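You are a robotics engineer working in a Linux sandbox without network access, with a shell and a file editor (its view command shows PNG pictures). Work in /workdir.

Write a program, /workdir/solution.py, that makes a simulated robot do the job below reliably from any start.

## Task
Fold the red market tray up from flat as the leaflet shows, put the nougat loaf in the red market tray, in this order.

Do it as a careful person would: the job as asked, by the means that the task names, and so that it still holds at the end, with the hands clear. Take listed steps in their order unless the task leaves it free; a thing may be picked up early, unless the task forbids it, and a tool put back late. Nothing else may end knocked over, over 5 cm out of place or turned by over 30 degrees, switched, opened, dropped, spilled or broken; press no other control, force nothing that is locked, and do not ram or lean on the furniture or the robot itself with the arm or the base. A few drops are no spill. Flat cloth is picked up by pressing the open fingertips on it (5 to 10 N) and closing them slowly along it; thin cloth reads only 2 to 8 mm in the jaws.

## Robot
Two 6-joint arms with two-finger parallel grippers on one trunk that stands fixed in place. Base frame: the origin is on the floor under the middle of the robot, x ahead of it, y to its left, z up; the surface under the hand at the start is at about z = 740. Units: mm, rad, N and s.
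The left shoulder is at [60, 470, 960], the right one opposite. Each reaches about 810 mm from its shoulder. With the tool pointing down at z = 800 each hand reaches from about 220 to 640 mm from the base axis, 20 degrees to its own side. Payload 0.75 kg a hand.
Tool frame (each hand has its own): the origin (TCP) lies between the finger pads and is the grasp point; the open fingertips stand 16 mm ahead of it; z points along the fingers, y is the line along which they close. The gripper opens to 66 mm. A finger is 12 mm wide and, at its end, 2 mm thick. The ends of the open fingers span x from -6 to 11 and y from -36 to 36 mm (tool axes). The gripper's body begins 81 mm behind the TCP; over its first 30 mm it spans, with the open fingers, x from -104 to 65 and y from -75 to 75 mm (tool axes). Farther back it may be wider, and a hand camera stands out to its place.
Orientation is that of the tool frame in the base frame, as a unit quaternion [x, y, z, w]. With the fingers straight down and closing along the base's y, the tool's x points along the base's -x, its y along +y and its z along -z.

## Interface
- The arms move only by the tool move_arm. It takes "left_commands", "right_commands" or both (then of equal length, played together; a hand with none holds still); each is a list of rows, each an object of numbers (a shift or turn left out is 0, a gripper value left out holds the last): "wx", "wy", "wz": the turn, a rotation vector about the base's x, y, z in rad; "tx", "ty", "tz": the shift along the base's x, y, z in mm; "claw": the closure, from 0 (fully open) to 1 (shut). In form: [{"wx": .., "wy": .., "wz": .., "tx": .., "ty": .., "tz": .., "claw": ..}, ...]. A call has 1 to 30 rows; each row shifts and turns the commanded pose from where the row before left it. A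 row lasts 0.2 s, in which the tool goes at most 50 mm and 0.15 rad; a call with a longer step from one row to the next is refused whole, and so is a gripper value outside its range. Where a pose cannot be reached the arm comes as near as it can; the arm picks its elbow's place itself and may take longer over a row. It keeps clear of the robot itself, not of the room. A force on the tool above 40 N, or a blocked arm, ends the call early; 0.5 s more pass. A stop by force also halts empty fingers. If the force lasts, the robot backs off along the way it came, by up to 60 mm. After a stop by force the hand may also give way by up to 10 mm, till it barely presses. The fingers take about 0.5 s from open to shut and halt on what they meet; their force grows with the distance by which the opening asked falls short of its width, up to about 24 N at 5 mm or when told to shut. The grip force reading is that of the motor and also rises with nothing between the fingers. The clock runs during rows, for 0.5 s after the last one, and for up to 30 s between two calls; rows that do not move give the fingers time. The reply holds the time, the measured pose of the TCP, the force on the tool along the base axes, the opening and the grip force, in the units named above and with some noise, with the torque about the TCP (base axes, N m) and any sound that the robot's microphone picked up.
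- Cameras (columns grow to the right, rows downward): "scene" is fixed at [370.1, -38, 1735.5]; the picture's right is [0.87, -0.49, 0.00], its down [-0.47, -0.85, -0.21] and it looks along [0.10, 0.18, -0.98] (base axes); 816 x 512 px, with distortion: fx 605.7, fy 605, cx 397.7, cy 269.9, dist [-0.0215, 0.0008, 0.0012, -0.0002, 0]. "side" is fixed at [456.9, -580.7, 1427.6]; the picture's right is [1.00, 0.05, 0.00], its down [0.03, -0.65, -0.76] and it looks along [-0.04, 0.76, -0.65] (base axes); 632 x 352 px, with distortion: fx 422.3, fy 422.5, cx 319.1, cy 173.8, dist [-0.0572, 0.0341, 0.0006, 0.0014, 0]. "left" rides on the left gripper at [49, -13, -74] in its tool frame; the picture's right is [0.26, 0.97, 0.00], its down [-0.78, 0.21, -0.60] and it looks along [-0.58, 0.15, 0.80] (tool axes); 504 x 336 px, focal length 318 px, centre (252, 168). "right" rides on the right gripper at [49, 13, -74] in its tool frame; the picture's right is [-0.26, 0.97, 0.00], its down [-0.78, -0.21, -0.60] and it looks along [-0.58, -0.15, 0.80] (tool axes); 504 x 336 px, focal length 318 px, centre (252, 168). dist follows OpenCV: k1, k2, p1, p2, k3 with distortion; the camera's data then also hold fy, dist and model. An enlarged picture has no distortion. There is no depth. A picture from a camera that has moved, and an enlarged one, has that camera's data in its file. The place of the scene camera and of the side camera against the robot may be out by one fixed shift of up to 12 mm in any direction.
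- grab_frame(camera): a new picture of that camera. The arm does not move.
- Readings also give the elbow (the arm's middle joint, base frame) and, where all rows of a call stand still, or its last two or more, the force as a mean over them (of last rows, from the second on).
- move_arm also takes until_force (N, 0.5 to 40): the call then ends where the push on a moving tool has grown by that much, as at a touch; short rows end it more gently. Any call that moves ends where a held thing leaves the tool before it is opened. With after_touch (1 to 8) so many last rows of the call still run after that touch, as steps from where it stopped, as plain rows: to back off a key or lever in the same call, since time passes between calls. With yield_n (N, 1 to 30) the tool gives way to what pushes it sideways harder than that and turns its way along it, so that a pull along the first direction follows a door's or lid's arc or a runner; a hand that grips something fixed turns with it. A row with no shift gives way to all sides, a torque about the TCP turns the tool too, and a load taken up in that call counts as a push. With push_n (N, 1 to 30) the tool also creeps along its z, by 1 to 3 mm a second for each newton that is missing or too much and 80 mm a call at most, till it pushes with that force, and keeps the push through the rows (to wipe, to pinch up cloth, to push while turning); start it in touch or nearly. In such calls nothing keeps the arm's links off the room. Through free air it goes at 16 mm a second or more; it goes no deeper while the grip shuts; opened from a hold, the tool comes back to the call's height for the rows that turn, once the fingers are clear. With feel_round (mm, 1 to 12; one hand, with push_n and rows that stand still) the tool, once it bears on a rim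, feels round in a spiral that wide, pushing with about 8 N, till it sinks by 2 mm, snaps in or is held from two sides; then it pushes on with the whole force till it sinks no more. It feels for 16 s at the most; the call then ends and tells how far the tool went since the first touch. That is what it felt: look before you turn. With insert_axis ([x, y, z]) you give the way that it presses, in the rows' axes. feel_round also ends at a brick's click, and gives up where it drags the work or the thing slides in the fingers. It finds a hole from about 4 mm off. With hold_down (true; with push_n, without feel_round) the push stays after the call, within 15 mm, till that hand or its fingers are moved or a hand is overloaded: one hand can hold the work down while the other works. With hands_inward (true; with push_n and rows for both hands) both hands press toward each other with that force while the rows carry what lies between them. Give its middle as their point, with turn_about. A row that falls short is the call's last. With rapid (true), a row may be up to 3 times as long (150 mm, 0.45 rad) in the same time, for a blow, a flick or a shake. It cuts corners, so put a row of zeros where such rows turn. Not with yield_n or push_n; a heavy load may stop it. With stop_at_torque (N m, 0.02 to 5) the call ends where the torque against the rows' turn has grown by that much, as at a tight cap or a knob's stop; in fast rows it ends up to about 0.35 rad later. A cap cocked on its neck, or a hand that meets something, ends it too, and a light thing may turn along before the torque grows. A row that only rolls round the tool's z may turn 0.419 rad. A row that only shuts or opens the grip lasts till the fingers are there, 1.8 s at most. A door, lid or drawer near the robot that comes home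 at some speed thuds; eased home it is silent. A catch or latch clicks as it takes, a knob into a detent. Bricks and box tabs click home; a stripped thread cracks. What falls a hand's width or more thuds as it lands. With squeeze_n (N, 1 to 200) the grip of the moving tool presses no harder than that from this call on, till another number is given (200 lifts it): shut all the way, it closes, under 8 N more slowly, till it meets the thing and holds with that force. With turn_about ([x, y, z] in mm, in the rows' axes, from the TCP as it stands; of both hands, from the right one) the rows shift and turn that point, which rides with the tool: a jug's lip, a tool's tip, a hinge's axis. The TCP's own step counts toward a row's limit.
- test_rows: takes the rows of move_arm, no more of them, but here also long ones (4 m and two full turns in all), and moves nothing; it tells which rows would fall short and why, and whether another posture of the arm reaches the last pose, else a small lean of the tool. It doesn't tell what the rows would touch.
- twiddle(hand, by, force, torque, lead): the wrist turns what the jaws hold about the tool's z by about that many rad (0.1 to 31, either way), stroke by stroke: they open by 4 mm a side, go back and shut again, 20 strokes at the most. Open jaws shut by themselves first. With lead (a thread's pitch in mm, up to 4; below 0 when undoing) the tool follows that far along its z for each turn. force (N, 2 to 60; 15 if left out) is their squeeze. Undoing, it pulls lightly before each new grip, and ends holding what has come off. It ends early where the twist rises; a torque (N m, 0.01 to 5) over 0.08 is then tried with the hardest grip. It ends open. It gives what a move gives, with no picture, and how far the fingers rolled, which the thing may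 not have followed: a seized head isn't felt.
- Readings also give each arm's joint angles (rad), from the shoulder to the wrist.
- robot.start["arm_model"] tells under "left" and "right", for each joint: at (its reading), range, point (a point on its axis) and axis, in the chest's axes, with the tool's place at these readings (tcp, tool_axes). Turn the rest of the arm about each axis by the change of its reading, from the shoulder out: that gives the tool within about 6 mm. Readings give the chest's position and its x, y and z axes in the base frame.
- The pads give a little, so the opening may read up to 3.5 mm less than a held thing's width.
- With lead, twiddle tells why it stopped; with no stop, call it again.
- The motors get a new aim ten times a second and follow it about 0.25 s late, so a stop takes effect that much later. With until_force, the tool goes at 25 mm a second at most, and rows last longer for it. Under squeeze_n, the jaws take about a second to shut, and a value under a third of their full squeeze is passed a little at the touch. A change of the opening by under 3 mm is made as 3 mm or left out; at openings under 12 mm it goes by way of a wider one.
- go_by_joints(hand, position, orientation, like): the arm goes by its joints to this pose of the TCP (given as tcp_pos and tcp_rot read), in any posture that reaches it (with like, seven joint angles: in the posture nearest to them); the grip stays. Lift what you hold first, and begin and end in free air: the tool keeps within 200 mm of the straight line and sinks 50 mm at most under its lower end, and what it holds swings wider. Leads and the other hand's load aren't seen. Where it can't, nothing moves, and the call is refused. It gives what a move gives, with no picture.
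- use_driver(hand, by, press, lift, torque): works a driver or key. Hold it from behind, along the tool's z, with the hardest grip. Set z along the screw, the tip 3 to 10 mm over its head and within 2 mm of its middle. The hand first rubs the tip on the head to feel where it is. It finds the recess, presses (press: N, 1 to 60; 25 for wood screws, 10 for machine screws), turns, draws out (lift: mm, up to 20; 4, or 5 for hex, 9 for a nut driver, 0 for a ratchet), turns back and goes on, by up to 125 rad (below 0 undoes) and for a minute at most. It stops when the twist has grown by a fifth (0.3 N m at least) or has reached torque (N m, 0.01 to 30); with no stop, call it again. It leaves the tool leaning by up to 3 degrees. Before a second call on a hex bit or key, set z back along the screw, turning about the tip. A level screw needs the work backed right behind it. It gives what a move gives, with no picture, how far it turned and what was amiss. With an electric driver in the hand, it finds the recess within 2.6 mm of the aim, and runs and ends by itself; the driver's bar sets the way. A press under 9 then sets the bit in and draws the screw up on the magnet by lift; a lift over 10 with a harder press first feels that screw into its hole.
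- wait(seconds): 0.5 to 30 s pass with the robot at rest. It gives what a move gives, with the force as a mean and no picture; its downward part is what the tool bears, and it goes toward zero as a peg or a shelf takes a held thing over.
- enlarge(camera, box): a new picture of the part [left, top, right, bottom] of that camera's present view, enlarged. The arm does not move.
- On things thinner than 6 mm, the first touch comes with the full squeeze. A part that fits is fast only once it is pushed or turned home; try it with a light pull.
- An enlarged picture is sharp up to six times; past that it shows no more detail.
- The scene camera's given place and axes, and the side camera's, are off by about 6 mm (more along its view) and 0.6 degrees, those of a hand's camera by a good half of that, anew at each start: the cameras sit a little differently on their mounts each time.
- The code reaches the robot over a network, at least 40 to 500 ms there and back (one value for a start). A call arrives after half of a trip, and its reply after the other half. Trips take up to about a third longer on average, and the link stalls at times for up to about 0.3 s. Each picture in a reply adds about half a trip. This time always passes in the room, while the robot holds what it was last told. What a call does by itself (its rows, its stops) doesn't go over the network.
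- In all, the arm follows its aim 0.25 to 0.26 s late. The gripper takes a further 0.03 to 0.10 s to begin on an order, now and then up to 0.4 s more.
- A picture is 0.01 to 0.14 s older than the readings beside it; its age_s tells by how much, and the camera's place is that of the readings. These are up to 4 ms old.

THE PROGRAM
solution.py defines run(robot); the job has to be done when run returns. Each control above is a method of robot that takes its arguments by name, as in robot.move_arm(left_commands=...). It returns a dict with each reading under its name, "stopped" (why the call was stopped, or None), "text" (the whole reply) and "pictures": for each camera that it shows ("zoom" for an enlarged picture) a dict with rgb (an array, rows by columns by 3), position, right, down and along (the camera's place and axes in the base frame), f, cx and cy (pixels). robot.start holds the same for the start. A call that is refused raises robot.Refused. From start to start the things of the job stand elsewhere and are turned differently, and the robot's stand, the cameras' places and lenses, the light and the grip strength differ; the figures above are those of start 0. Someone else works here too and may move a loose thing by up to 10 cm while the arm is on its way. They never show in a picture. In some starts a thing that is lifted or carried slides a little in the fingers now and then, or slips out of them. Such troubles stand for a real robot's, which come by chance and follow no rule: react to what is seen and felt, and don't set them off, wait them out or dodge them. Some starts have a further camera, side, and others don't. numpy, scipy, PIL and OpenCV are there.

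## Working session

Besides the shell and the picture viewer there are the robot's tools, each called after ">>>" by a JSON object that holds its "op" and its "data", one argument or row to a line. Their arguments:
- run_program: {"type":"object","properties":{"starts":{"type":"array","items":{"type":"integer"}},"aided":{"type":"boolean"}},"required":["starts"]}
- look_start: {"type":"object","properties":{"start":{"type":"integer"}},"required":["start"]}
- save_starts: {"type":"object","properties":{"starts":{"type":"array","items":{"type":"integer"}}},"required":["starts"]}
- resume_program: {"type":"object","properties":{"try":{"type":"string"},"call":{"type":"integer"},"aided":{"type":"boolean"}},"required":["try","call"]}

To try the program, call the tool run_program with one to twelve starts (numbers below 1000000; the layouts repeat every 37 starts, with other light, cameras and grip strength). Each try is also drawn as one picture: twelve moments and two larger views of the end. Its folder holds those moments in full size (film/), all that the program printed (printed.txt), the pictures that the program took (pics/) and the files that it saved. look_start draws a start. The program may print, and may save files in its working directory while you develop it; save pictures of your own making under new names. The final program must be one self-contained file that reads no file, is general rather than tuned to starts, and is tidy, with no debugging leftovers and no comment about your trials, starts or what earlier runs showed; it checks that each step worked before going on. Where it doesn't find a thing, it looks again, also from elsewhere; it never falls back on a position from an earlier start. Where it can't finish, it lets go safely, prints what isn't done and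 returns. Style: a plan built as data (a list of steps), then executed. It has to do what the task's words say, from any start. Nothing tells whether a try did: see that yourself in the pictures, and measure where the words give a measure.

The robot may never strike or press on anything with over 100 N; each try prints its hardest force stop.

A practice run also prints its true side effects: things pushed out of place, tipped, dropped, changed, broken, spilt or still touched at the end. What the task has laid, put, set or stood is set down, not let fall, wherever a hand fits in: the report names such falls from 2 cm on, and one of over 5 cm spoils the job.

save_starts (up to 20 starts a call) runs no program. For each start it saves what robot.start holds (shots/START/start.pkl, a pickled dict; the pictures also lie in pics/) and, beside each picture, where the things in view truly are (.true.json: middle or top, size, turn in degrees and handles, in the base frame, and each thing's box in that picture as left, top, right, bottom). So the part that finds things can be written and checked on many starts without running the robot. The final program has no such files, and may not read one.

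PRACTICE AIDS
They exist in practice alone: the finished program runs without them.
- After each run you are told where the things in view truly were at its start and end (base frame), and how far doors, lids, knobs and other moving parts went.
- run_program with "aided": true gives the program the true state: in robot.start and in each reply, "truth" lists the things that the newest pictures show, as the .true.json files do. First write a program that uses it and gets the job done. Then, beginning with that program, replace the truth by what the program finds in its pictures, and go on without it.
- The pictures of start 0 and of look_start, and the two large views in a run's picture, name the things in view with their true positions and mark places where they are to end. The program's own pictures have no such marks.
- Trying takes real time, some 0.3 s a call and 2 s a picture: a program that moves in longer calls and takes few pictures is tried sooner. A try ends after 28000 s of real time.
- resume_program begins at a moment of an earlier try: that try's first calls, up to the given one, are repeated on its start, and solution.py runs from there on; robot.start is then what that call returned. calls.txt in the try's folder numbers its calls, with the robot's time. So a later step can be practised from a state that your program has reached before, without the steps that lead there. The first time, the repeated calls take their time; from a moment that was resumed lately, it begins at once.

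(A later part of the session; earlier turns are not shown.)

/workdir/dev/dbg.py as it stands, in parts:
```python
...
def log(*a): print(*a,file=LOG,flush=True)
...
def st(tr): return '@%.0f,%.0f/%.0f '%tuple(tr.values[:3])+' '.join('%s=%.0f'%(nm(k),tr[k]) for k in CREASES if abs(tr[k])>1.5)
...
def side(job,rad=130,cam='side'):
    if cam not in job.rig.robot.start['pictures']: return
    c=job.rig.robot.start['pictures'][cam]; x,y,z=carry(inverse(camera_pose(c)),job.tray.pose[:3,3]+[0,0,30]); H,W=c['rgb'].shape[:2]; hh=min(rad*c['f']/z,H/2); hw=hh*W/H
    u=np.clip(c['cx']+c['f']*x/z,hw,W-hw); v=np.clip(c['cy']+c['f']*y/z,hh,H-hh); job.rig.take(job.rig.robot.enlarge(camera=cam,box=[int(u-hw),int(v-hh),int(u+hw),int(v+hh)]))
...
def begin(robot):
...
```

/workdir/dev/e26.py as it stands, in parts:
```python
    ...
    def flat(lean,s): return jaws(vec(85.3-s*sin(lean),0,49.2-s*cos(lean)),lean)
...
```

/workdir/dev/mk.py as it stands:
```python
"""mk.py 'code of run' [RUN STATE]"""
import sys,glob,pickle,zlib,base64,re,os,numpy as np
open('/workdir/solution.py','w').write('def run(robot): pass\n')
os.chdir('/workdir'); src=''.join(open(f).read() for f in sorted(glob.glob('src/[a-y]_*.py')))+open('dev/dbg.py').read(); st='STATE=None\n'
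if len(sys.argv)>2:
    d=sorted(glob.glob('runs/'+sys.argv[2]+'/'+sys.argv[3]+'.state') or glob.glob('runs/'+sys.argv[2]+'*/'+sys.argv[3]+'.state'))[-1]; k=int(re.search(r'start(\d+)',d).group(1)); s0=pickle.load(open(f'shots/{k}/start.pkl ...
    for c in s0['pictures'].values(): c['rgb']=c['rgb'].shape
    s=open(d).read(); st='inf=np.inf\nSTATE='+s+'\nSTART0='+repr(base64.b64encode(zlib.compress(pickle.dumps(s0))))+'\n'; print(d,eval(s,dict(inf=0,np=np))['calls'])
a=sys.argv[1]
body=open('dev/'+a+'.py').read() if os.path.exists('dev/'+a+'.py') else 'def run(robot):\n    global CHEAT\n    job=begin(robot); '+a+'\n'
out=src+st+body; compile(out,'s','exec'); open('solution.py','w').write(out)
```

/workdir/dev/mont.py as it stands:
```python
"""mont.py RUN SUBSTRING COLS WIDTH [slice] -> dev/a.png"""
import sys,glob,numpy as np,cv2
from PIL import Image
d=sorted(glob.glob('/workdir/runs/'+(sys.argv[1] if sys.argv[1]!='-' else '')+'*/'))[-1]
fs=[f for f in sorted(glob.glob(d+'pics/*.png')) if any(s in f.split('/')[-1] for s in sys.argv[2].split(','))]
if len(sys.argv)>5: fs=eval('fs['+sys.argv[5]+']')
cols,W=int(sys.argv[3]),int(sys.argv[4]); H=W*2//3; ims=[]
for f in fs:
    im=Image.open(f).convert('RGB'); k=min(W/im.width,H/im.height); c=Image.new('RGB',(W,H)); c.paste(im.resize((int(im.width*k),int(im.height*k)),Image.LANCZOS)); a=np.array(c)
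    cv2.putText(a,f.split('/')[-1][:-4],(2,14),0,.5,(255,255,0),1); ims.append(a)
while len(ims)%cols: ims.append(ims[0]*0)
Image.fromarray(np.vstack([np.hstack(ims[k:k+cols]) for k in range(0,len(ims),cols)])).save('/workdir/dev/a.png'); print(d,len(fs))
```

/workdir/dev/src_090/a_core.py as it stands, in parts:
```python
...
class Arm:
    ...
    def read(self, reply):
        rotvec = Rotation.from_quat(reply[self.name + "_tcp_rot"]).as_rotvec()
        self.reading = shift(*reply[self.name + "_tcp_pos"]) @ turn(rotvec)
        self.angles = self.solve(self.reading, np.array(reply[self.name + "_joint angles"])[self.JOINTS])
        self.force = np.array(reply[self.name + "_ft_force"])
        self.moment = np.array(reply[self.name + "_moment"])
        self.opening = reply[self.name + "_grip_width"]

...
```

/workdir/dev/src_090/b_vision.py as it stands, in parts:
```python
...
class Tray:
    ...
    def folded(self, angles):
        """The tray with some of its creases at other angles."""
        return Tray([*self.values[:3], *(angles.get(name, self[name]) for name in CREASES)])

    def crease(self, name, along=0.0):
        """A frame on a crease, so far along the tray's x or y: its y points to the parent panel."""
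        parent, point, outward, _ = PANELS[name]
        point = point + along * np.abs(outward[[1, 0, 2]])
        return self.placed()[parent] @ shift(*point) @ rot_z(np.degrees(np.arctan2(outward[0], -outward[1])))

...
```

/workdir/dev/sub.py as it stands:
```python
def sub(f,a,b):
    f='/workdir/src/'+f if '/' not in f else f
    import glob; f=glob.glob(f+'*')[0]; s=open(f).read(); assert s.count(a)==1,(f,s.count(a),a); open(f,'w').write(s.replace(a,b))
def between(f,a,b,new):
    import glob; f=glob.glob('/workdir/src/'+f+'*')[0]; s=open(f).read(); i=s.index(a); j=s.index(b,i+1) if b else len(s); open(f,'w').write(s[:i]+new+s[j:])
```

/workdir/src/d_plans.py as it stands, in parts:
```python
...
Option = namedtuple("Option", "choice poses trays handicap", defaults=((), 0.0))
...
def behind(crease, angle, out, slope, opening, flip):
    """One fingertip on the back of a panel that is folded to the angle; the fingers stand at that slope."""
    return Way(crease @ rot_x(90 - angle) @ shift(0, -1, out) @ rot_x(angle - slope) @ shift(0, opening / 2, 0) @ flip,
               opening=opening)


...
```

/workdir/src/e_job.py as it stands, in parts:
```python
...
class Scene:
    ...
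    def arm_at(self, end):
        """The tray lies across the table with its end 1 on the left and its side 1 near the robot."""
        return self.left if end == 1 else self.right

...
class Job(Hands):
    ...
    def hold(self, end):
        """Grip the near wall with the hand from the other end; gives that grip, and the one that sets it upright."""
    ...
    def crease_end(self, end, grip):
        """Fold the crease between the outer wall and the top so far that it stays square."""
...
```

```bash
cd /workdir && awk 'NR>=284 && NR<=305 {printf "%s %.1f %s | ", $1, $2-p, $4} {p=$2}' runs/090_start2012/calls.txt; echo; awk 'NR>=266 && NR<=287 {printf "%s %.1f %s | ", $1, $2-p, $4} {p=$2}' runs/092_start2012/calls.txt; echo; python3 - <<'E'
import glob,re
for f in sorted(glob.glob('/workdir/runs/0[789]*/log.txt')):
    L=open(f).read().split('\n'); 
    for i,l in enumerate(L):
        if l.startswith(' * crease_end'):
            e='+' if 'left' in l else '-'
            mx=0; last=None; j=i+1; st=[]
            while j<len(L) and not L[j].startswith('LOOK'):
                m=re.search(r' t\%s=(-?\d+)'%e,L[j])
                if m: mx=max(mx,int(m.group(1))); last=int(m.group(1))
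                if 'TEXT' in L[j]: st.append('S')
                elif 'crease_end ' in L[j][:20] or 'crease_end<' in L[j][:22]: st.append('.')
                j+=1
            if j<len(L):
                g=lambda k:(re.search(r' %s\%s=(-?\d+)'%(k,e),L[j]) or [0,0])[1]
                print(f.split('/')[-2][:14],e,'max',mx,'seen',int(g('t'))+int(g('i')),'o',g('o'),''.join(st),end=' || ')
    print(end='')
E
```

```text
284 0.4 enlarge | 285 2.6 move_arm | 286 6.6 move_arm | 287 1.6 move_arm | 288 1.6 move_arm | 289 1.8 move_arm | 290 1.8 move_arm | 291 1.5 move_arm | 292 1.2 move_arm | 293 2.0 move_arm | 294 4.2 move_arm | 295 1.2 move_arm | 296 1.8 move_arm | 297 1.4 move_arm | 298 1.4 move_arm | 299 1.8 move_arm | 300 1.0 move_arm | 301 1.0 move_arm | 302 4.8 wait | 303 2.2 move_arm | 304 5.9 move_arm | 305 0.2 grab_frame | 
266 0.4 enlarge | 267 2.6 move_arm | 268 6.9 move_arm | 269 1.4 move_arm | 270 1.7 move_arm | 271 1.8 move_arm | 272 1.8 move_arm | 273 1.1 move_arm | 274 1.2 move_arm | 275 2.0 move_arm | 276 4.2 move_arm | 277 1.2 move_arm | 278 1.7 move_arm | 279 1.5 move_arm | 280 1.5 move_arm | 281 1.7 move_arm | 282 1.0 move_arm | 283 1.0 move_arm | 284 4.7 wait | 285 1.8 move_arm | 286 6.8 move_arm | 287 0.2 grab_frame | 
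071_start1 + max 137 seen 83 o 12 ......... || 071_start1 - max 139 seen 78 o 12 ......... || 071_start11 + max 137 seen 84 o 11 ......... || 071_start11 - max 136 seen 83 o 12 ......... || 071_start14 + max 131 seen 78 o 16 ......... || 071_start14 - max 136 seen 79 o 11 ......... || 071_start17 + max 122 seen 73 o 22 ......... || 071_start17 - max 148 seen 88 o 8 ......... || 071_start2 + max 131 seen 78 o 14 ......... || 071_start2 - max 128 seen 77 o 13 ......... || 071_start9 + max 134 seen 80 o 12 ......... || 071_start9 - max 135 seen 81 o 15 ......... || 072_start10 + max 127 seen 74 o 21 ......... || 072_start10 - max 128 seen 75 o 21 ......... || 072_start16 + max 108 seen 76 o 16 ......... || 072_start16 - max 139 seen 86 o 6 ......... || 072_start20 + max 145 seen 83 o 11 ......... || 072_start20 - max 139 seen 87 o 9 ......... || 072_start24 + max 126 seen 81 o 13 ......... || 072_start24 - max 134 seen 83 o 9 ......... || 072_start25 + max 132 seen 79 o 14 ......... || 072_start25 - max 140 seen 86 o 9 ......... || 072_start3 + max 143 seen 88 o 9 ......... || 072_start3 - max 143 seen 0 o 0 ......... || 072_start3 - max 135 seen 0 o 20  || 072_start3 - max 0 seen 0 o 20 SS || 072_start3 - max 0 seen 0 o 19 SS || 072_start31 + max 135 seen 80 o 13 ......... || 072_start31 - max 132 seen 78 o 13 ......... || 072_start35 + max 141 seen 84 o 12 ......... || 072_start35 - max 138 seen 82 o 11 ......... || 072_start4 + max 90 seen 56 o 22 ......... || 072_start6 + max 140 seen 86 o 11 ......... || 072_start6 - max 131 seen 81 o 13 ......... || 072_start7 + max 114 seen 69 o 20 ......... || 072_start7 - max 136 seen 84 o 9 ......... || 077_start15 + max 102 seen 61 o 20 ......... || 077_start15 - max 130 seen 75 o 21 ........S. || 077_start28 + max 128 seen 76 o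 20 ........S. || 077_start28 - max 136 seen 83 o 11 ......... || 077_start6 + max 133 seen 82 o 12 ......... || 077_start6 - max 51 seen 24 o 0  || 077_start6 - max 58 seen 27 o 0  || 077_start6 - max 57 seen 27 o 0  || 077_start6 - max 57 seen 27 o 0  || 077_start8 + max 128 seen 78 o 13 ......... || 077_start8 - max 98 seen 57 o 20 ......... || 079_start6 - max 56 seen 25 o 0  || 079_start6 - max 132 seen 80 o 2 ....... || 080_start10 + max 122 seen 76 o 17 ......... || 080_start10 - max 136 seen 81 o 12 ......... || 080_start12 + max 144 seen 87 o 9 ......... || 080_start12 - max 141 seen 85 o 9 ......... || 080_start18 + max 137 seen 83 o 13 ......... || 080_start18 - max 138 seen 82 o 12 ......... || 080_start19 + max 137 seen 81 o 12 ......... || 080_start19 - max 136 seen 77 o 13 ......... || 080_start20 + max 144 seen 87 o 10 ......... || 080_start20 - max 0 seen 11 o 0  || 080_start20 - max 123 seen 85 o 12 ......... || 080_start31 + max 136 seen 80 o 13 ......... || 080_start31 - max 139 seen 83 o 4 ......... || 081_start1132 + max 127 seen 77 o 13 ......... || 081_start1132 - max 136 seen 80 o 14 ......... || 081_start1170 + max 147 seen 88 o 10 ......... || 081_start1170 - max 143 seen 80 o 11 ......... || 081_start1210 + max 104 seen 62 o 22 ......... || 081_start1210 - max 136 seen 85 o 12 ......... || 081_start1248 + max 113 seen 69 o 20 ......S... || 081_start1248 - max 138 seen 83 o 12 ......... || 081_start1287 + max 149 seen 88 o 7 ......... || 081_start1287 - max 136 seen 81 o 11 ......... || 081_start1325 + max 112 seen 73 o 18 ......... || 081_start1325 - max 139 seen 86 o 6 ......... || 081_start1364 + max 112 seen 68 o 16 ......... || 081_start1364 - max 140 seen 84 o 7 ......... || 081_start1402 + max 123 seen 78 o 14 ......... || 081_start1402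 - max 132 seen 83 o 13 ......... || 081_start1440 + max 123 seen 72 o 18 ......... || 081_start1440 - max 144 seen 85 o 8 ......... || 081_start1479 + max 138 seen 83 o 13 ......... || 081_start1479 - max 129 seen 73 o 13 ......... || 081_start1480 + max 124 seen 72 o 21 ......... || 081_start1480 - max 131 seen 83 o 12 ......... || 081_start1522 + max 143 seen 86 o 9 ......... || 081_start1522 - max 135 seen 83 o 10 ......... || 092_start2012 + max 126 seen 75 o 20 ........S. || 092_start2012 - max 140 seen 84 o 9 ......... || 094_start2012 - max 131 seen 78 o 14 ......... || 
```

```bash
cd /workdir && cat > dev/crs.py <<'E'
import glob,re,sys
rows=[]
for f in sorted(sum((glob.glob('/workdir/runs/'+p+'*/log.txt') for p in sys.argv[1].split(',')),[])):
    L=open(f).read().split('\n')
    for i,l in enumerate(L):
        if l.startswith(' * crease_end'):
            e='+' if 'left' in l else '-'; cur=dict(o=0,t=0,i=0); j=i+1; seq=[]; mx=0
            while j<len(L) and not L[j].startswith('LOOK'):
                if '|' in L[j]:
                    for k in 'oti':
                        m=re.search(r' %s\%s=(-?\d+)'%(k,e),L[j].split('|')[1])
                        if m: cur[k]=int(m.group(1))
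                    w=L[j].split()
                    if w[1].startswith(('crease_end','push_over','shut')):
                        F=re.search(r'F\[(.*?)\]',L[j]).group(1).split(',')
                        seq.append('%d/%d'%(cur['o'],cur['t'])+('/%d'%cur['i'] if abs(cur['i'])>6 else '')+('(%s)'%F[2] if abs(int(F[2]))>9 else '')); mx=max(mx,cur['t'])
                j+=1
            rows.append((mx,f.split('/')[-2].replace('_start','_'),e,' '.join(seq)))
for r in (sorted(rows) if len(sys.argv)<3 else rows):
    if r[3]: print(*r)
E
python3 dev/crs.py 07,08,09 | awk 'NR<=22 || NR%6==0'
```

```text
0 072_3 - 0/0
0 072_3 - 0/0
0 080_20 - 0/0/10
24 077_6 - 0/24
25 077_6 - 0/25
26 077_6 - 0/26
26 079_6 - 0/26
27 077_6 - 0/27
90 072_4 + 47/0 8/62 15/38 15/38 25/43 33/53 30/73 23/86 23/90(15) 23/52
98 077_8 - 45/3 6/61 15/39 15/39 23/44 31/54 28/74 23/87 20/98(10) 20/59
102 077_15 + 44/2 5/65 15/38 15/38 23/43 29/60 22/82 13/95 11/102 20/60
104 081_1210 + 43/3 7/62 15/37 15/37 24/42 30/60 24/77 19/90 12/104 21/61
108 072_16 + 45/3 7/63 15/40 15/40 23/44 29/61 22/81 16/94 9/108 16/74
112 081_1325 + 45/3 6/63 14/39 14/39 24/44 29/60 22/83 14/96 11/112 17/66
112 081_1364 + 42/2 7/63 14/38 14/38 23/44 28/62 22/82 14/99 6/112 15/67
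113 081_1248 + 44/2 6/64 15/37 15/37 24/43 29/62 22/80 19/84 16/113 20/67
114 072_7 + 44/3 6/64 14/39 14/39 24/44 29/62 24/81 16/96 12/114 20/67
122 071_17 + 47/3 7/63 16/37 16/37 26/42 31/60 23/90 18/106 14/122 22/71
122 080_10 + 44/3 7/61 15/39 15/39 21/46 28/58 23/83 15/100 9/122 17/73
123 080_20 - 44/0 4/52/16 13/34/12 13/34/12 22/38/12 22/64/20 17/101/24 17/115/21(10) 13/123/21(13) 13/72/12
123 081_1402 + 43/4 6/64 14/39 14/39 23/45 26/64 19/82 12/112 6/123 14/75
123 081_1440 + 44/2 6/64 15/39 15/39 24/44 27/64 20/108 14/116 9/123 17/72
126 072_24 + 46/2 6/65 14/40 14/40 24/46 28/64 22/92 15/117 9/126 13/78
128 077_28 + 46/1 5/65 15/40 15/40 24/46 24/72 24/118(11) 27/123(24) 27/128(31) 18/88
131 072_6 - 46/2 8/63 16/38 16/38 23/46 28/62 24/80 14/119 9/131 14/79
132 081_1402 - 46/2 7/63 15/40 15/40 24/46 24/75 18/118 18/125(13) 14/132(14) 14/81
135 072_31 + 44/4 5/65 14/41 14/41 22/45 25/66 18/90 13/124 5/135 12/79
136 080_10 - 47/2 8/63 16/38 16/38 23/48 27/66 21/112 18/124(10) 8/136 12/80
137 071_1 + 45/1 3/68 13/42 13/42 22/47 25/69 15/112 10/127 5/137 12/81
138 081_1248 - 45/3 6/63 13/41 13/41 20/48 22/69 17/105 11/130 6/138 11/80
139 081_1325 - 45/2 4/68 12/42 12/42 17/54 19/81 18/120/7 10/132/7 4/139/7 9/82
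141 080_12 - 46/2 6/64 15/38 15/38 20/49 24/67 19/115 19/126(12) 5/141 11/83
144 080_20 + 44/3 6/65 15/40 15/40 23/46 22/76 16/120 13/132(11) 2/144 10/85
```

```bash
cd /workdir && for r in 072_start4 081_start1210 081_start1325 081_start1170; do echo $r; grep -A32 -m1 "\* crease_end" runs/$r/log.txt | grep -v "travel\|approach" | sed 's/<[a-z_<>]*//; s/  */ /g' | sed -n '1p;7,17p' | cut -c1-130; done
```

```text
072_start4
 * crease_end left option 1 strain 0.61
 267 shut l e[-2,0,1] r[0,0,0] F[0,-2,0] w1.6 | o+=47 t+=0 i+=-0 tilt1
 268 crease_end l e[-1,1,3] r[0,0,0] F[-4,-6,0] w1.4 | o+=8 t+=62 i+=2
 269 crease_end l e[0,1,2] r[0,0,0] F[-3,-5,-3] w22.4 | o+=15 t+=38
 270 crease_end l e[0,0,2] r[0,0,0] F[-2,-4,-3] w22.4 | 
 271 crease_end l e[0,2,1] r[0,0,0] F[3,4,1] w22.4 | o+=25 t+=43
 272 crease_end l e[3,1,2] r[0,0,0] F[4,5,0] w22.4 | o+=33 t+=53
 273 crease_end l e[9,-4,3] r[0,-1,0] F[9,6,4] w21.3 | e+-=87 o+=30 t+=73
 274 crease_end l e[13,-5,4] r[0,0,1] F[11,6,7] w21.6 | e+-=101 o+=23 t+=86
 275 crease_end l e[13,-8,8] r[0,-1,1] F[14,8,15] w21.6 | @401,91/90 t+=90
 277 crease_end l e[1,-1,0] r[0,0,0] F[-1,0,-3] w20.2 | e++=80 e+-=85 t+=52
LOOK 280 @402,91/90 w+=85 e++=78 e-+=85 w-=77 e+-=89 e--=86 o+=22 t+=31 i+=25
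081_start1210
 * crease_end left option 1 strain 0.58
 272 shut l e[0,0,-1] r[0,0,0] F[0,-1,2] w1.3 | 
 273 crease_end l e[-2,0,2] r[0,0,0] F[-3,-6,0] w1.3 | o+=7 t+=62
 274 crease_end l e[-1,2,-1] r[0,0,0] F[-2,-3,-3] w22.4 | o+=15 t+=37
 275 crease_end l e[0,2,0] r[0,0,0] F[-1,-5,-3] w22.4 | 
 276 crease_end l e[1,2,0] r[0,0,0] F[2,4,1] w22.4 | o+=24 t+=42
 277 crease_end l e[2,0,0] r[0,0,0] F[5,4,2] w22.6 | o+=30 t+=60 i+=4
 278 crease_end l e[9,-5,0] r[0,0,1] F[10,5,4] w23.3 | e+-=89 o+=24 t+=77
 279 crease_end l e[13,-8,3] r[0,-1,1] F[10,5,6] w21.7 | @407,86/88 e++=94 e+-=100 o+=19 t+=90
 280 crease_end l e[14,-8,4] r[0,-1,1] F[11,5,9] w21.1 | e++=98 w-=79 e+-=106 o+=12 t+=104 i+=2
 282 crease_end l e[1,-1,0] r[0,0,0] F[0,1,-4] w20.3 | e++=84 w-=77 e+-=85 o+=21 t+=61
LOOK 285 @409,88/89 w+=85 e++=85 e-+=85 w-=78 e+-=88 e--=86 o+=22 t+=62
081_start1325
 * crease_end left option 1 strain 0.58
 276 follow l e[3,0,0] r[0,0,0] F[2,3,2] w16.2 | 
 277 shut l e[0,1,0] r[0,0,0] F[-1,-1,0] w1.1 | o+=45 i+=-0
 278 crease_end l e[-1,0,1] r[0,0,0] F[-4,-5,1] w1.1 | o+=6 t+=63 i+=3
 279 crease_end l e[1,1,-2] r[0,0,0] F[-2,-5,-4] w22.1 | o+=14 t+=39 i+=1
 280 crease_end l e[0,0,0] r[0,0,0] F[-2,-4,-4] w22.1 | 
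 281 crease_end l e[1,0,1] r[0,0,0] F[2,5,1] w22.1 | o+=24 t+=44
 282 crease_end l e[3,-1,1] r[0,0,0] F[4,4,2] w22.4 | o+=29 t+=60 i+=4
 283 crease_end l e[11,-5,2] r[0,-1,1] F[9,5,3] w20.7 | o+=22 t+=83
 284 crease_end l e[14,-6,1] r[0,-1,1] F[9,5,5] w20.7 | e++=93 w-=78 e+-=101 o+=14 t+=96
 285 crease_end l e[14,-8,3] r[0,-1,1] F[12,6,8] w20.2 | @411,85/89 e++=98 e+-=107 o+=11 t+=112
 287 crease_end l e[2,0,-2] r[0,0,0] F[-1,0,-4] w20.2 | e++=84 w-=76 e+-=85 o+=17 t+=66 i+=2
081_start1170
 * crease_end left option 1 strain 0.60
 290 shut l e[1,-1,-1] r[0,0,0] F[-1,-1,0] w1.1 | 
 291 crease_end l e[-2,-1,1] r[0,0,0] F[-3,-5,2] w1.1 | o+=4 t+=66
 292 crease_end l e[0,1,-1] r[0,0,-1] F[-3,-3,-4] w22.1 | o+=13 t+=39
 293 crease_end l e[0,0,-1] r[0,0,-1] F[-2,-5,-3] w22.1 | 
 294 crease_end l e[1,-1,-1] r[0,0,0] F[2,4,2] w22.1 | o+=21 t+=46
 295 crease_end l e[4,-1,0] r[0,0,0] F[5,5,2] w22.4 | o+=24 t+=65 i+=4
 296 crease_end l e[7,-5,4] r[0,-1,-1] F[8,7,9] w22.4 | e++=85 e+-=88 o+=21 t+=95
 297 crease_end l e[0,-1,5] r[0,0,-2] F[6,6,7] w21.6 | @407,88/89 e++=116 w-=87 e+-=99 o+=10 t+=134 i+=7
 298 crease_end l e[-4,1,4] r[0,0,-2] F[2,6,8] w21.9 | e++=129 w-=92 e+-=104 o+=3 t+=147
 300 crease_end l e[1,0,-1] r[0,0,-1] F[0,0,-4] w21.6 | e++=81 w-=76 e+-=84 o+=10 t+=86 i+=2
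LOOK 303 @407,88/89 w+=85 e++=78 e-+=85 w-=78 e+-=85 e--=87 o+=10 t+=79 i+=9
```

```bash
cd /workdir && ls shots | tr '\n' ' '; ls runs/072_start4/*.state runs/081_start1210/*.state | xargs -n1 basename | tr '\n' ' '; python3 - <<'E'
exec(open('dev/sub.py').read())
between('d_','''        push = [behind(flat.crease(top), angle, out, slope, 22, flip)''','''        yield Option((scoop, fold, push)''','''        push = [behind(flat.folded({outer: raised}).crease(top), angle - raised, out, slope - raised, 22, flip)
                for raised, angle, out, slope in ((0, 55, 12, 70), (8, 58, 36, 65), (16, 85, 35, 80), (18, 110, 31, 95),
                                                  (15, 132, 28, 105), (9, 147, 25, 110), (3, 156, 22, 110),
                                                  (6, 125, 28, 100), (6, 88, 36, 88))]
''')
E
python3 dev/mk.py 'job.close_end(1)' 072_start4 s5
```

```text
0 1 10 1000 1001 1002 1003 1004 1005 1006 1007 1008 1009 1010 1011 1012 1013 1014 1015 1016 1017 1018 1019 1020 1021 1022 1023 1024 1025 1026 1027 1028 1029 1030 1031 1032 1033 1034 1035 1036 1064 11 1101 1132 1138 12 1287 13 1325 14 1402 15 16 17 18 19 2 20 2009 2012 2016 2019 21 22 23 24 25 26 27 28 29 3 30 31 32 33 34 35 36 4 5 6 7 8 9 fail.state roll280.state roll331.state roll381.state roll431.state s0.state s1.state s2.state s3.state s4.state s5.state roll285.state roll366.state s0.state s1.state s10.state s11.state s2.state s3.state s4.state s5.state s6.state s7.state s8.state s9.state runs/072_start4/s5.state 249
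```

>>> {"op": "save_starts", "data": {
  "starts": [1210,1364,1170,1287]
}}

```text
shots/1210: start.pkl, pics/000_scene.true.json, pics/000_right.true.json, pics/000_left.true.json, pics/000_side.true.json
shots/1364: start.pkl, pics/000_scene.true.json, pics/000_right.true.json, pics/000_left.true.json, pics/000_side.true.json
shots/1170: start.pkl, pics/000_scene.true.json, pics/000_right.true.json, pics/000_left.true.json, pics/000_side.true.json
shots/1287: start.pkl, pics/000_scene.true.json, pics/000_right.true.json, pics/000_left.true.json, pics/000_side.true.json
```

>>> {"op": "resume_program", "data": {
  "try": "072_start4",
  "call": 249,
  "aided": true
}}

```text
start 4: the program ran to its end; ended at 969 s after 72 calls; force stops 0; side effects: none; picture: runs/097_start4/film.png
truly, at the start (base frame, mm): red market tray middle [522.0, 216.0, 741.0], turned -167.0 degrees; nougat loaf middle [416.0, -117.0, 757.0], turned -87.0 degrees; red market tray inside top [523.0, 212.0, 742.0], turned -167.0 degrees; red market tray right front ear middle [398.0, 264.0, 741.0], turned to 0.0 degrees (shut 90.0, open 0.0); red market tray front wall middle [506.0, 290.0, 741.0], turned to -0.0 degrees (shut 90.0, open 0.0); red market tray right outer wall middle [411.0, 191.0, 741.0], turned to 0.0 degrees (shut 90.0, open 0.0); red market tray right wall top middle [386.0, 185.0, 741.0], turned to -0.0 degrees (shut 90.0, open 0.0); red market tray right inner wall middle [361.0, 180.0, 741.0], turned to -0.0 degrees (shut 90.0, open 0.0); red market tray right back ear middle [431.0, 120.0, 741.0], turned to 0.0 degrees (shut 90.0, open 0.0); red market tray left front ear middle [614.0, 313.0, 741.0], turned to -0.0 degrees (shut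 90.0, open 0.0); red market tray back wall middle [539.0, 142.0, 741.0], turned to -0.0 degrees (shut 90.0, open 0.0); red market tray left outer wall middle [634.0, 241.0, 741.0], turned to 0.0 degrees (shut 90.0, open 0.0); red market tray left wall top middle [659.0, 247.0, 741.0], turned to -0.0 degrees (shut 90.0, open 0.0); red market tray left inner wall middle [684.0, 252.0, 741.0], turned to -0.0 degrees (shut 90.0, open 0.0); red market tray left back ear middle [647.0, 168.0, 741.0], turned to 0.0 degrees (shut 90.0, open 0.0)
truly, at the end (base frame, mm): red market tray middle [402.0, 91.0, 741.0], turned -89.0 degrees; nougat loaf middle [543.0, -265.0, 757.0], turned -1.0 degrees; red market tray inside top [406.0, 91.0, 742.0], turned -89.0 degrees; red market tray left wall top middle [401.0, 180.0, 788.0], turned to 87.8 degrees (shut 90.0, open 0.0); red market tray right inner wall middle [404.0, -75.0, 742.0], turned to -0.0 degrees (shut 90.0, open 0.0); red market tray right wall top middle [404.0, -49.0, 742.0], turned to 0.4 degrees (shut 90.0, open 0.0); red market tray right front ear middle [374.0, 0.0, 763.0], turned to 84.6 degrees (shut 90.0, open 0.0); red market tray left outer wall middle [401.0, 182.0, 765.0], turned to 89.4 degrees (shut 90.0, open 0.0); red market tray left front ear middle [372.0, 179.0, 763.0], turned to 89.4 degrees (shut 90.0, open 0.0); red market tray right back ear middle [434.0, 1.0, 764.0], turned to 84.7 degrees (shut 90.0, open 0.0); red market tray right outer wall middle [403.0, -24.0, 741.0], turned to 0.6 degrees (shut 90.0, open 0.0); red market tray left inner wall middle [401.0, 177.0, 765.0], turned to 92.6 degrees (shut 90.0, open 0.0); red market tray left back ear middle [432.0, 180.0, 764.0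], turned to 89.4 degrees (shut 90.0, open 0.0); red market tray front wall middle [350.0, 90.0, 765.0], turned to 90.4 degrees (shut 90.0, open 0.0); red market tray back wall middle [456.0, 91.0, 765.0], turned to 86.8 degrees (shut 90.0, open 0.0)
truly, parts that move: red market tray right front ear turns from 90 (shut) to 0 (open) degrees: 0 at the start, -1.6 to 145.9 on the way, 84.6 at the end; red market tray front wall turns from 90 (shut) to 0 (open) degrees: -0 at the start, -0.2 to 129.5 on the way, 90.4 at the end; red market tray right outer wall turns from 90 (shut) to 0 (open) degrees: 0 at the start, -2.1 to 1.6 on the way, 0.6 at the end; red market tray right wall top turns from 90 (shut) to 0 (open) degrees: -0 at the start, -0 to 0.6 on the way, 0.4 at the end; red market tray right inner wall turns from 90 (shut) to 0 (open) degrees: -0 at the start, -0 to -0 on the way, -0 at the end; red market tray right back ear turns from 90 (shut) to 0 (open) degrees: 0 at the start, 0 to 146.5 on the way, 84.7 at the end; red market tray left front ear turns from 90 (shut) to 0 (open) degrees: -0 at the start, -0 to 143.9 on the way, 89.4 at the end; red market tray back wall turns from 90 (shut) to 0 (open) degrees: -0 at the start, -0.1 to 130.5 on the way, 86.8 at the end
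```

```bash
cd /workdir; r=$(ls runs | tail -1); dev/S $r; python3 dev/crs.py $r; grep -A32 -m1 "\* crease_end" runs/$r/log.txt | grep -v "travel\|approach" | sed 's/<[a-z_<>]*//; s/  */ /g' | sed -n '1p;7,19p' | cut -c1-130;  python3 dev/mk.py 'job.close_end(1)' 081_start1210 s5
```

```text
097_start4 crease roll C2
118 097_4 + 46/1 8/62 16/37 16/37 28/43 33/57 30/86/7 23/116/7 23/118(25) 21/69
 * crease_end left option 1 strain 0.63
 267 shut l e[-1,0,1] r[0,0,0] F[-1,-3,1] w1.4 | o+=46 t+=1 tilt1
 268 crease_end l e[-1,1,2] r[0,0,0] F[-2,-3,0] w1.4 | o+=8 t+=62
 269 crease_end l e[1,1,2] r[0,0,0] F[-2,-4,-4] w22.4 | o+=16 t+=37
 270 crease_end l e[0,1,2] r[0,0,0] F[-2,-5,-3] w22.4 | 
 271 crease_end l e[1,2,1] r[0,0,0] F[3,4,1] w22.4 | o+=28 t+=43
 272 crease_end l e[2,1,1] r[0,0,0] F[4,4,0] w22.4 | o+=33 t+=57 i+=4
 273 crease_end l e[4,-1,3] r[0,0,0] F[6,5,3] w23.0 | o+=30 t+=86 i+=7
 274 crease_end l e[3,-3,6] r[0,0,0] F[7,5,9] w22.4 | o+=23 t+=116
 275 crease_end l e[2,-4,16] r[-1,0,-1] F[8,8,25] w21.6 | t+=118 i+=5
 277 crease_end l e[1,0,0] r[0,0,-1] F[0,-1,-4] w22.4 | e++=78 w-=74 e+-=82 o+=21 t+=69 i+=2
LOOK 280 @399,93/91 w+=85 e++=78 e-+=85 w-=76 e+-=88 e--=86 o+=21 t+=68 i+=3
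 off [ 0.4 -0.3 0.4] e+-+6
## saved roll280 call 280 real 515 sim 878
runs/081_start1210/s5.state 254
```

>>> {"op": "resume_program", "data": {
  "try": "081_start1210",
  "call": 254,
  "aided": true
}}

```text
start 1210: the program ran to its end; ended at 969 s after 69 calls; force stops 0; side effects: none; picture: runs/098_start1210/film.png
truly, at the start (base frame, mm): red market tray middle [432.0, 226.0, 741.0], turned -97.0 degrees; nougat loaf middle [450.0, -135.0, 757.0], turned -28.0 degrees; red market tray inside top [436.0, 225.0, 742.0], turned -97.0 degrees; red market tray right inner wall middle [410.0, 61.0, 741.0], turned to -0.0 degrees (shut 90.0, open 0.0); red market tray right wall top middle [414.0, 86.0, 741.0], turned to -0.0 degrees (shut 90.0, open 0.0); red market tray left front ear middle [373.0, 345.0, 741.0], turned to -0.0 degrees (shut 90.0, open 0.0); red market tray front wall middle [357.0, 235.0, 741.0], turned to -0.0 degrees (shut 90.0, open 0.0); red market tray right front ear middle [344.0, 125.0, 741.0], turned to 0.0 degrees (shut 90.0, open 0.0); red market tray right outer wall middle [417.0, 112.0, 741.0], turned to 0.0 degrees (shut 90.0, open 0.0); red market tray left outer wall middle [447.0, 339.0, 741.0], turned to 0.0 degrees (shut 90.0, open 0.0); red market tray left wall top middle [450.0, 365.0, 741.0], turned to -0.0 degrees (shut 90.0, open 0.0); red market tray left inner wall middle [453.0, 390.0, 741.0], turned to -0.0 degrees (shut 90.0, open 0.0); red market tray right back ear middle [491.0, 106.0, 741.0], turned to 0.0 degrees (shut 90.0, open 0.0); red market tray left back ear middle [520.0, 326.0, 741.0], turned to 0.0 degrees (shut 90.0, open 0.0); red market tray back wall middle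 [507.0, 216.0, 741.0], turned to -0.0 degrees (shut 90.0, open 0.0)
truly, at the end (base frame, mm): red market tray middle [407.0, 85.0, 741.0], turned -91.0 degrees; nougat loaf middle [541.0, -274.0, 757.0], turned -1.0 degrees; red market tray inside top [411.0, 85.0, 742.0], turned -91.0 degrees; red market tray left wall top middle [408.0, 173.0, 788.0], turned to 88.1 degrees (shut 90.0, open 0.0); red market tray right inner wall middle [405.0, -81.0, 742.0], turned to -0.0 degrees (shut 90.0, open 0.0); red market tray left outer wall middle [408.0, 176.0, 765.0], turned to 89.4 degrees (shut 90.0, open 0.0); red market tray left front ear middle [379.0, 174.0, 763.0], turned to 89.5 degrees (shut 90.0, open 0.0); red market tray left inner wall middle [408.0, 171.0, 765.0], turned to 92.3 degrees (shut 90.0, open 0.0); red market tray right wall top middle [406.0, -56.0, 742.0], turned to 0.6 degrees (shut 90.0, open 0.0); red market tray left back ear middle [439.0, 173.0, 764.0], turned to 89.4 degrees (shut 90.0, open 0.0); red market tray right front ear middle [376.0, -6.0, 763.0], turned to 82.2 degrees (shut 90.0, open 0.0); red market tray right back ear middle [437.0, -6.0, 764.0], turned to 84.4 degrees (shut 90.0, open 0.0); red market tray right outer wall middle [406.0, -30.0, 741.0], turned to 0.6 degrees (shut 90.0, open 0.0); red market tray front wall middle [355.0, 85.0, 765.0], turned to 90.5 degrees (shut 90.0, open 0.0); red market tray back wall middle [461.0, 84.0, 765.0], turned to 86.8 degrees (shut 90.0, open 0.0)
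truly, parts that move: red market tray right inner wall turns from 90 (shut) to 0 (open) degrees: -0 at the start, -0 to -0 on the way, -0 at the end; red market tray right wall top turns from 90 (shut) to 0 (open) degrees: -0 at the start, -0 to 1.2 on the way, 0.6 at the end; red market tray left front ear turns from 90 (shut) to 0 (open) degrees: -0 at the start, -0 to 144.6 on the way, 89.5 at the end; red market tray front wall turns from 90 (shut) to 0 (open) degrees: -0 at the start, -0.2 to 130 on the way, 90.5 at the end; red market tray right front ear turns from 90 (shut) to 0 (open) degrees: 0 at the start, -0.9 to 141.8 on the way, 82.2 at the end; red market tray right outer wall turns from 90 (shut) to 0 (open) degrees: 0 at the start, -0.1 to 0.9 on the way, 0.6 at the end; red market tray left outer wall turns from 90 (shut) to 0 (open) degrees: 0 at the start, -4.4 to 90.6 on the way, 89.4 at the end; red market tray left wall top turns from 90 (shut) to 0 (open) degrees: -0 at the start, -0.1 to 118.9 on the way, 88.1 at the end
```

```bash
cd /workdir; cat > dev/C <<'E'
#!/bin/bash
cd /workdir; r=$(ls runs | tail -1); dev/S $r; python3 dev/crs.py $r; grep -A32 -m1 "\* crease_end" runs/$r/log.txt | grep "crease_end\|LOOK" | sed 's/<[a-z_<>]*//; s/  */ /g; s/ r\[[-01,]*\]//' | tail -7 | cut -c1-130
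E
chmod +x dev/C; dev/C;  python3 dev/mk.py 'job.close_end(1)' 081_start1170 s5
```

```text
098_start1210 crease {off  e+++11} roll C2
119 098_1210 + 43/2 7/63 16/38 16/38 28/44 31/63 26/101/8 23/115/8(11) 23/119(27) 19/69
 276 crease_end l e[1,1,0] F[2,4,1] w22.4 | o+=28 t+=44
 277 crease_end l e[2,-2,-1] F[5,5,2] w22.6 | o+=31 t+=63 i+=5
 278 crease_end l e[2,-4,-1] F[5,4,2] w22.8 | o+=26 t+=101 i+=8
 279 crease_end l e[2,-5,7] F[6,7,11] w22.2 | e+-=87 o+=23 t+=115
 280 crease_end l e[0,-5,16] F[5,7,27] w22.0 | e++=86 t+=119 i+=4
 282 crease_end l e[1,-2,-1] F[-1,-1,-4] w22.4 | e++=74 e+-=82 o+=19 t+=69 i+=2
LOOK 285 @407,89/90 w+=84 e++=85 e-+=85 w-=78 e+-=88 e--=86 o+=19 t+=68 i+=2
runs/081_start1170/s5.state 272
```

```bash
cd /workdir && ls shots/4/pics shots/1210/pics | grep side.png; cat > dev/t_crease.py <<'E'
def run(robot):
    job=begin(robot); end=1
    arm,(grip,upright)=job.arm_at(end),job.hold(end)
    w=job.rig.wait
    def wait(s):
        side(job,90); side(job,110,'scene'); job.rig.robot.grab_frame(camera='left'); job.rig.robot.grab_frame(camera='right'); w(s)
    job.rig.wait=wait
    job.crease_end(end,grip)
E
python3 dev/mk.py t_crease 081_start1210 s5
```

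```text
000_side.png
000_side.png
runs/081_start1210/s5.state 254
```

>>> {"op": "resume_program", "data": {
  "try": "081_start1210",
  "call": 254,
  "aided": true
}}

```text
start 1210: the program ran to its end; ended at 879 s after 32 calls; force stops 0; side effects: market tray front is still touched; picture: runs/099_start1210/film.png
truly, at the start (base frame, mm): red market tray middle [432.0, 226.0, 741.0], turned -97.0 degrees; nougat loaf middle [450.0, -135.0, 757.0], turned -28.0 degrees; red market tray inside top [436.0, 225.0, 742.0], turned -97.0 degrees; red market tray right inner wall middle [410.0, 61.0, 741.0], turned to -0.0 degrees (shut 90.0, open 0.0); red market tray right wall top middle [414.0, 86.0, 741.0], turned to -0.0 degrees (shut 90.0, open 0.0); red market tray left front ear middle [373.0, 345.0, 741.0], turned to -0.0 degrees (shut 90.0, open 0.0); red market tray front wall middle [357.0, 235.0, 741.0], turned to -0.0 degrees (shut 90.0, open 0.0); red market tray right front ear middle [344.0, 125.0, 741.0], turned to 0.0 degrees (shut 90.0, open 0.0); red market tray right outer wall middle [417.0, 112.0, 741.0], turned to 0.0 degrees (shut 90.0, open 0.0); red market tray left outer wall middle [447.0, 339.0, 741.0], turned to 0.0 degrees (shut 90.0, open 0.0); red market tray left wall top middle [450.0, 365.0, 741.0], turned to -0.0 degrees (shut 90.0, open 0.0); red market tray left inner wall middle [453.0, 390.0, 741.0], turned to -0.0 degrees (shut 90.0, open 0.0); red market tray right back ear middle [491.0, 106.0, 741.0], turned to 0.0 degrees (shut 90.0, open 0.0); red market tray left back ear middle [520.0, 326.0, 741.0], turned to 0.0 degrees (shut 90.0, open 0.0); red market tray back wall middle [507.0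, 216.0, 741.0], turned to -0.0 degrees (shut 90.0, open 0.0)
truly, at the end (base frame, mm): red market tray middle [407.0, 82.0, 741.0], turned -91.0 degrees; nougat loaf middle [541.0, -274.0, 757.0], turned -1.0 degrees; red market tray inside top [411.0, 82.0, 742.0], turned -91.0 degrees; red market tray right front ear middle [374.0, -9.0, 765.0], turned to 82.3 degrees (shut 90.0, open 0.0); red market tray front wall middle [352.0, 83.0, 764.0], turned to 83.7 degrees (shut 90.0, open 0.0); red market tray left inner wall middle [408.0, 218.0, 784.0], turned to 1.5 degrees (shut 90.0, open 0.0); red market tray left wall top middle [408.0, 218.0, 758.0], turned to 69.5 degrees (shut 90.0, open 0.0); red market tray left back ear middle [443.0, 174.0, 767.0], turned to 79.9 degrees (shut 90.0, open 0.0); red market tray left front ear middle [375.0, 177.0, 765.0], turned to 74.4 degrees (shut 90.0, open 0.0); red market tray right outer wall middle [406.0, -32.0, 741.0], turned to 0.7 degrees (shut 90.0, open 0.0); red market tray left outer wall middle [408.0, 196.0, 748.0], turned to 18.2 degrees (shut 90.0, open 0.0); red market tray right back ear middle [441.0, -8.0, 767.0], turned to 84.5 degrees (shut 90.0, open 0.0); red market tray right wall top middle [406.0, -58.0, 742.0], turned to 0.6 degrees (shut 90.0, open 0.0); red market tray back wall middle [464.0, 82.0, 764.0], turned to 77.2 degrees (shut 90.0, open 0.0); red market tray right inner wall middle [405.0, -83.0, 742.0], turned to -0.0 degrees (shut 90.0, open 0.0); leaflet middle [818.0, 12.0, 873.0], turned -84.0 degrees
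truly, parts that move: red market tray right inner wall turns from 90 (shut) to 0 (open) degrees: -0 at the start, -0 to -0 on the way, -0 at the end; red market tray right wall top turns from 90 (shut) to 0 (open) degrees: -0 at the start, -0 to 0.7 on the way, 0.6 at the end; red market tray left front ear turns from 90 (shut) to 0 (open) degrees: -0 at the start, -0 to 85.9 on the way, 74.4 at the end; red market tray front wall turns from 90 (shut) to 0 (open) degrees: -0 at the start, -0 to 85.3 on the way, 83.7 at the end; red market tray right front ear turns from 90 (shut) to 0 (open) degrees: 0 at the start, 0 to 82.4 on the way, 82.3 at the end; red market tray right outer wall turns from 90 (shut) to 0 (open) degrees: 0 at the start, 0 to 0.7 on the way, 0.7 at the end; red market tray left outer wall turns from 90 (shut) to 0 (open) degrees: 0 at the start, 0 to 44.4 on the way, 18.2 at the end; red market tray left wall top turns from 90 (shut) to 0 (open) degrees: -0 at the start, -0 to 118.3 on the way, 69.5 at the end
```

```bash
cd /workdir; dev/C; python3 dev/mont.py - _ 2 700 -4:
```

```text
099_start1210 crease
118 099_1210 + 43/3 6/64 15/38 15/38 27/44 30/65 24/101/9 20/114(11) 20/118(26) 18/70
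 275 crease_end l e[0,1,-1] F[-2,-5,-4] w22.4 | 
 276 crease_end l e[1,1,-1] F[3,4,2] w22.4 | o+=27 t+=44
 277 crease_end l e[2,-1,0] F[4,4,2] w22.6 | o+=30 t+=65 i+=5
 278 crease_end l e[2,-3,-1] F[6,4,2] w22.8 | o+=24 t+=101 i+=9
 279 crease_end l e[3,-5,7] F[7,6,11] w21.7 | o+=20 t+=114 i+=6
 280 crease_end l e[0,-5,16] F[5,5,26] w21.3 | e++=86 t+=118
 286 crease_end l e[1,-2,-1] F[-1,0,-4] w22.4 | e++=74 e+-=80 o+=18 t+=70 i+=2
/workdir/runs/099_start1210/ 4
```

View /workdir/dev/a.png

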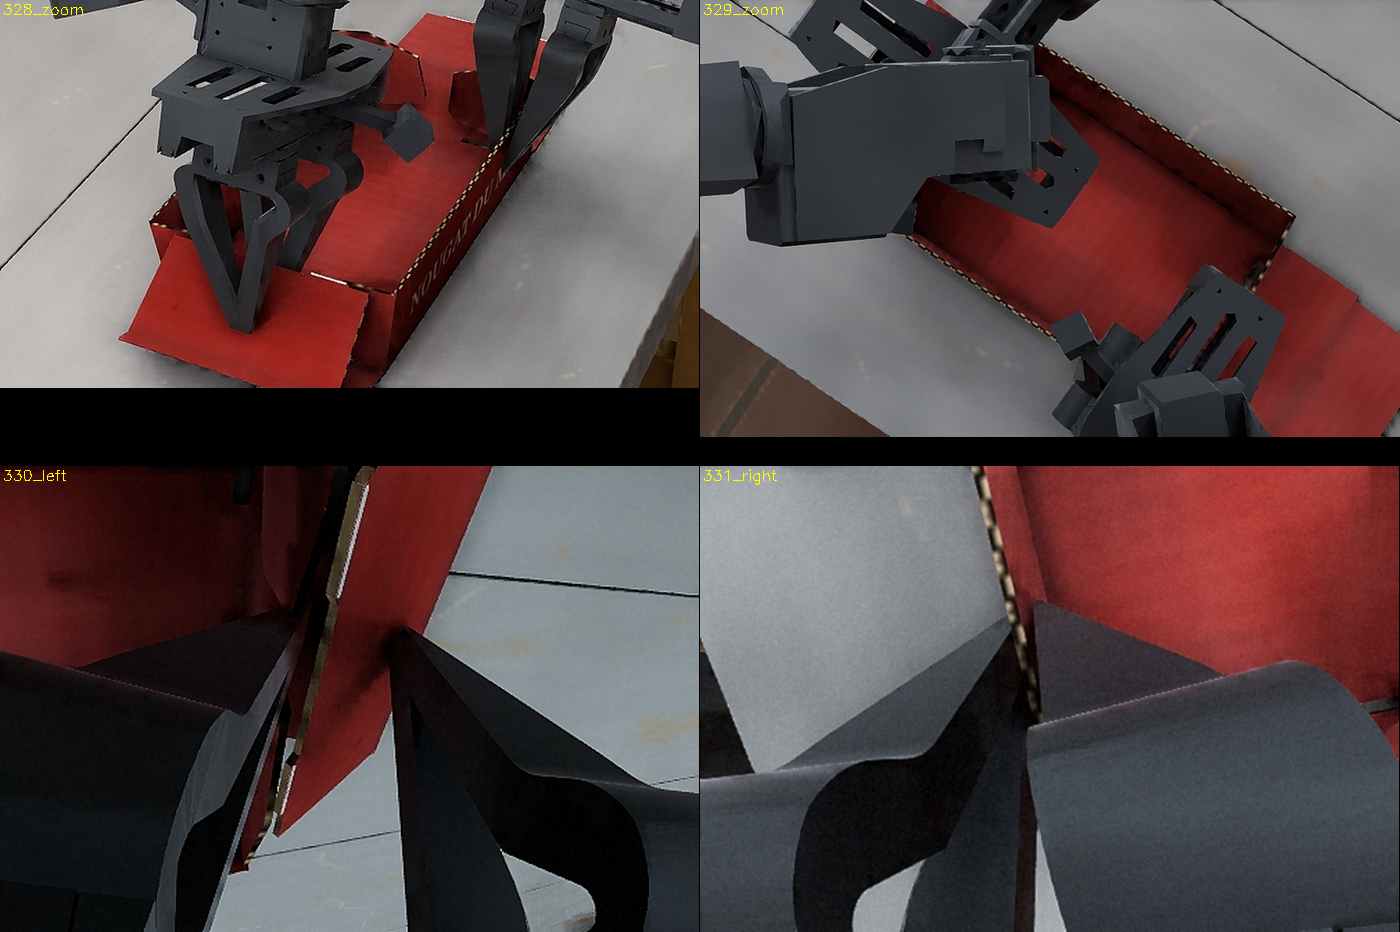

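```bash
cd /workdir && grep -n "def crease" -A14 src/b_vision.py src/a_core.py | head -30; python3 - <<'E'
exec(open('dev/sub.py').read())
between('d_','''        push = [behind(flat.folded({outer: raised})''','''        yield Option((scoop, fold, push)''','''        push = [behind(flat.folded({outer: raised}).crease(top, 18), angle - raised, out, slope - raised, 22, flip)
                for raised, angle, out, slope in ((0, 55, 12, 70), (8, 58, 36, 65), (14, 85, 35, 80), (14, 110, 31, 95),
                                                  (10, 132, 28, 105), (5, 147, 25, 110), (1, 156, 22, 110),
                                                  (6, 125, 28, 100), (6, 88, 36, 88))]
''')
E
cat > dev/t_crease.py <<'E'
def run(robot):
    job=begin(robot); end=1
    arm,(grip,upright)=job.arm_at(end),job.hold(end)
    job.crease_end(end,grip); log('LOOK')
E
python3 dev/mk.py t_crease 081_start1210 s5
```

```text
src/b_vision.py:134:    def crease(self, name, along=0.0):
src/b_vision.py-135-        """A frame on a crease, so far along the tray's x or y: its y points to the parent panel."""
src/b_vision.py-136-        parent, point, outward, _ = PANELS[name]
src/b_vision.py-137-        point = point + along * np.abs(outward[[1, 0, 2]])
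src/b_vision.py-138-        return self.placed()[parent] @ shift(*point) @ rot_z(np.degrees(np.arctan2(outward[0], -outward[1])))
src/b_vision.py-139-
src/b_vision.py-140-    def rim(self):
src/b_vision.py-141-        poses = self.placed()
src/b_vision.py-142-        return (np.concatenate([carry(poses[name], RIMS[name][0]) for name in PANELS]),
src/b_vision.py-143-                np.concatenate([RIMS[name][1] @ poses[name][:3, :3].T for name in PANELS]))
src/b_vision.py-144-
src/b_vision.py-145-    def silhouette(self, project, shape):
src/b_vision.py-146-        mask = np.zeros(shape, np.uint8)
src/b_vision.py-147-        for name, pose in self.placed().items():
src/b_vision.py-148-            corners = [(x, y, z) for x, y in PANELS[name].corners for z in (0, CARD)]
runs/081_start1210/s5.state 254
```

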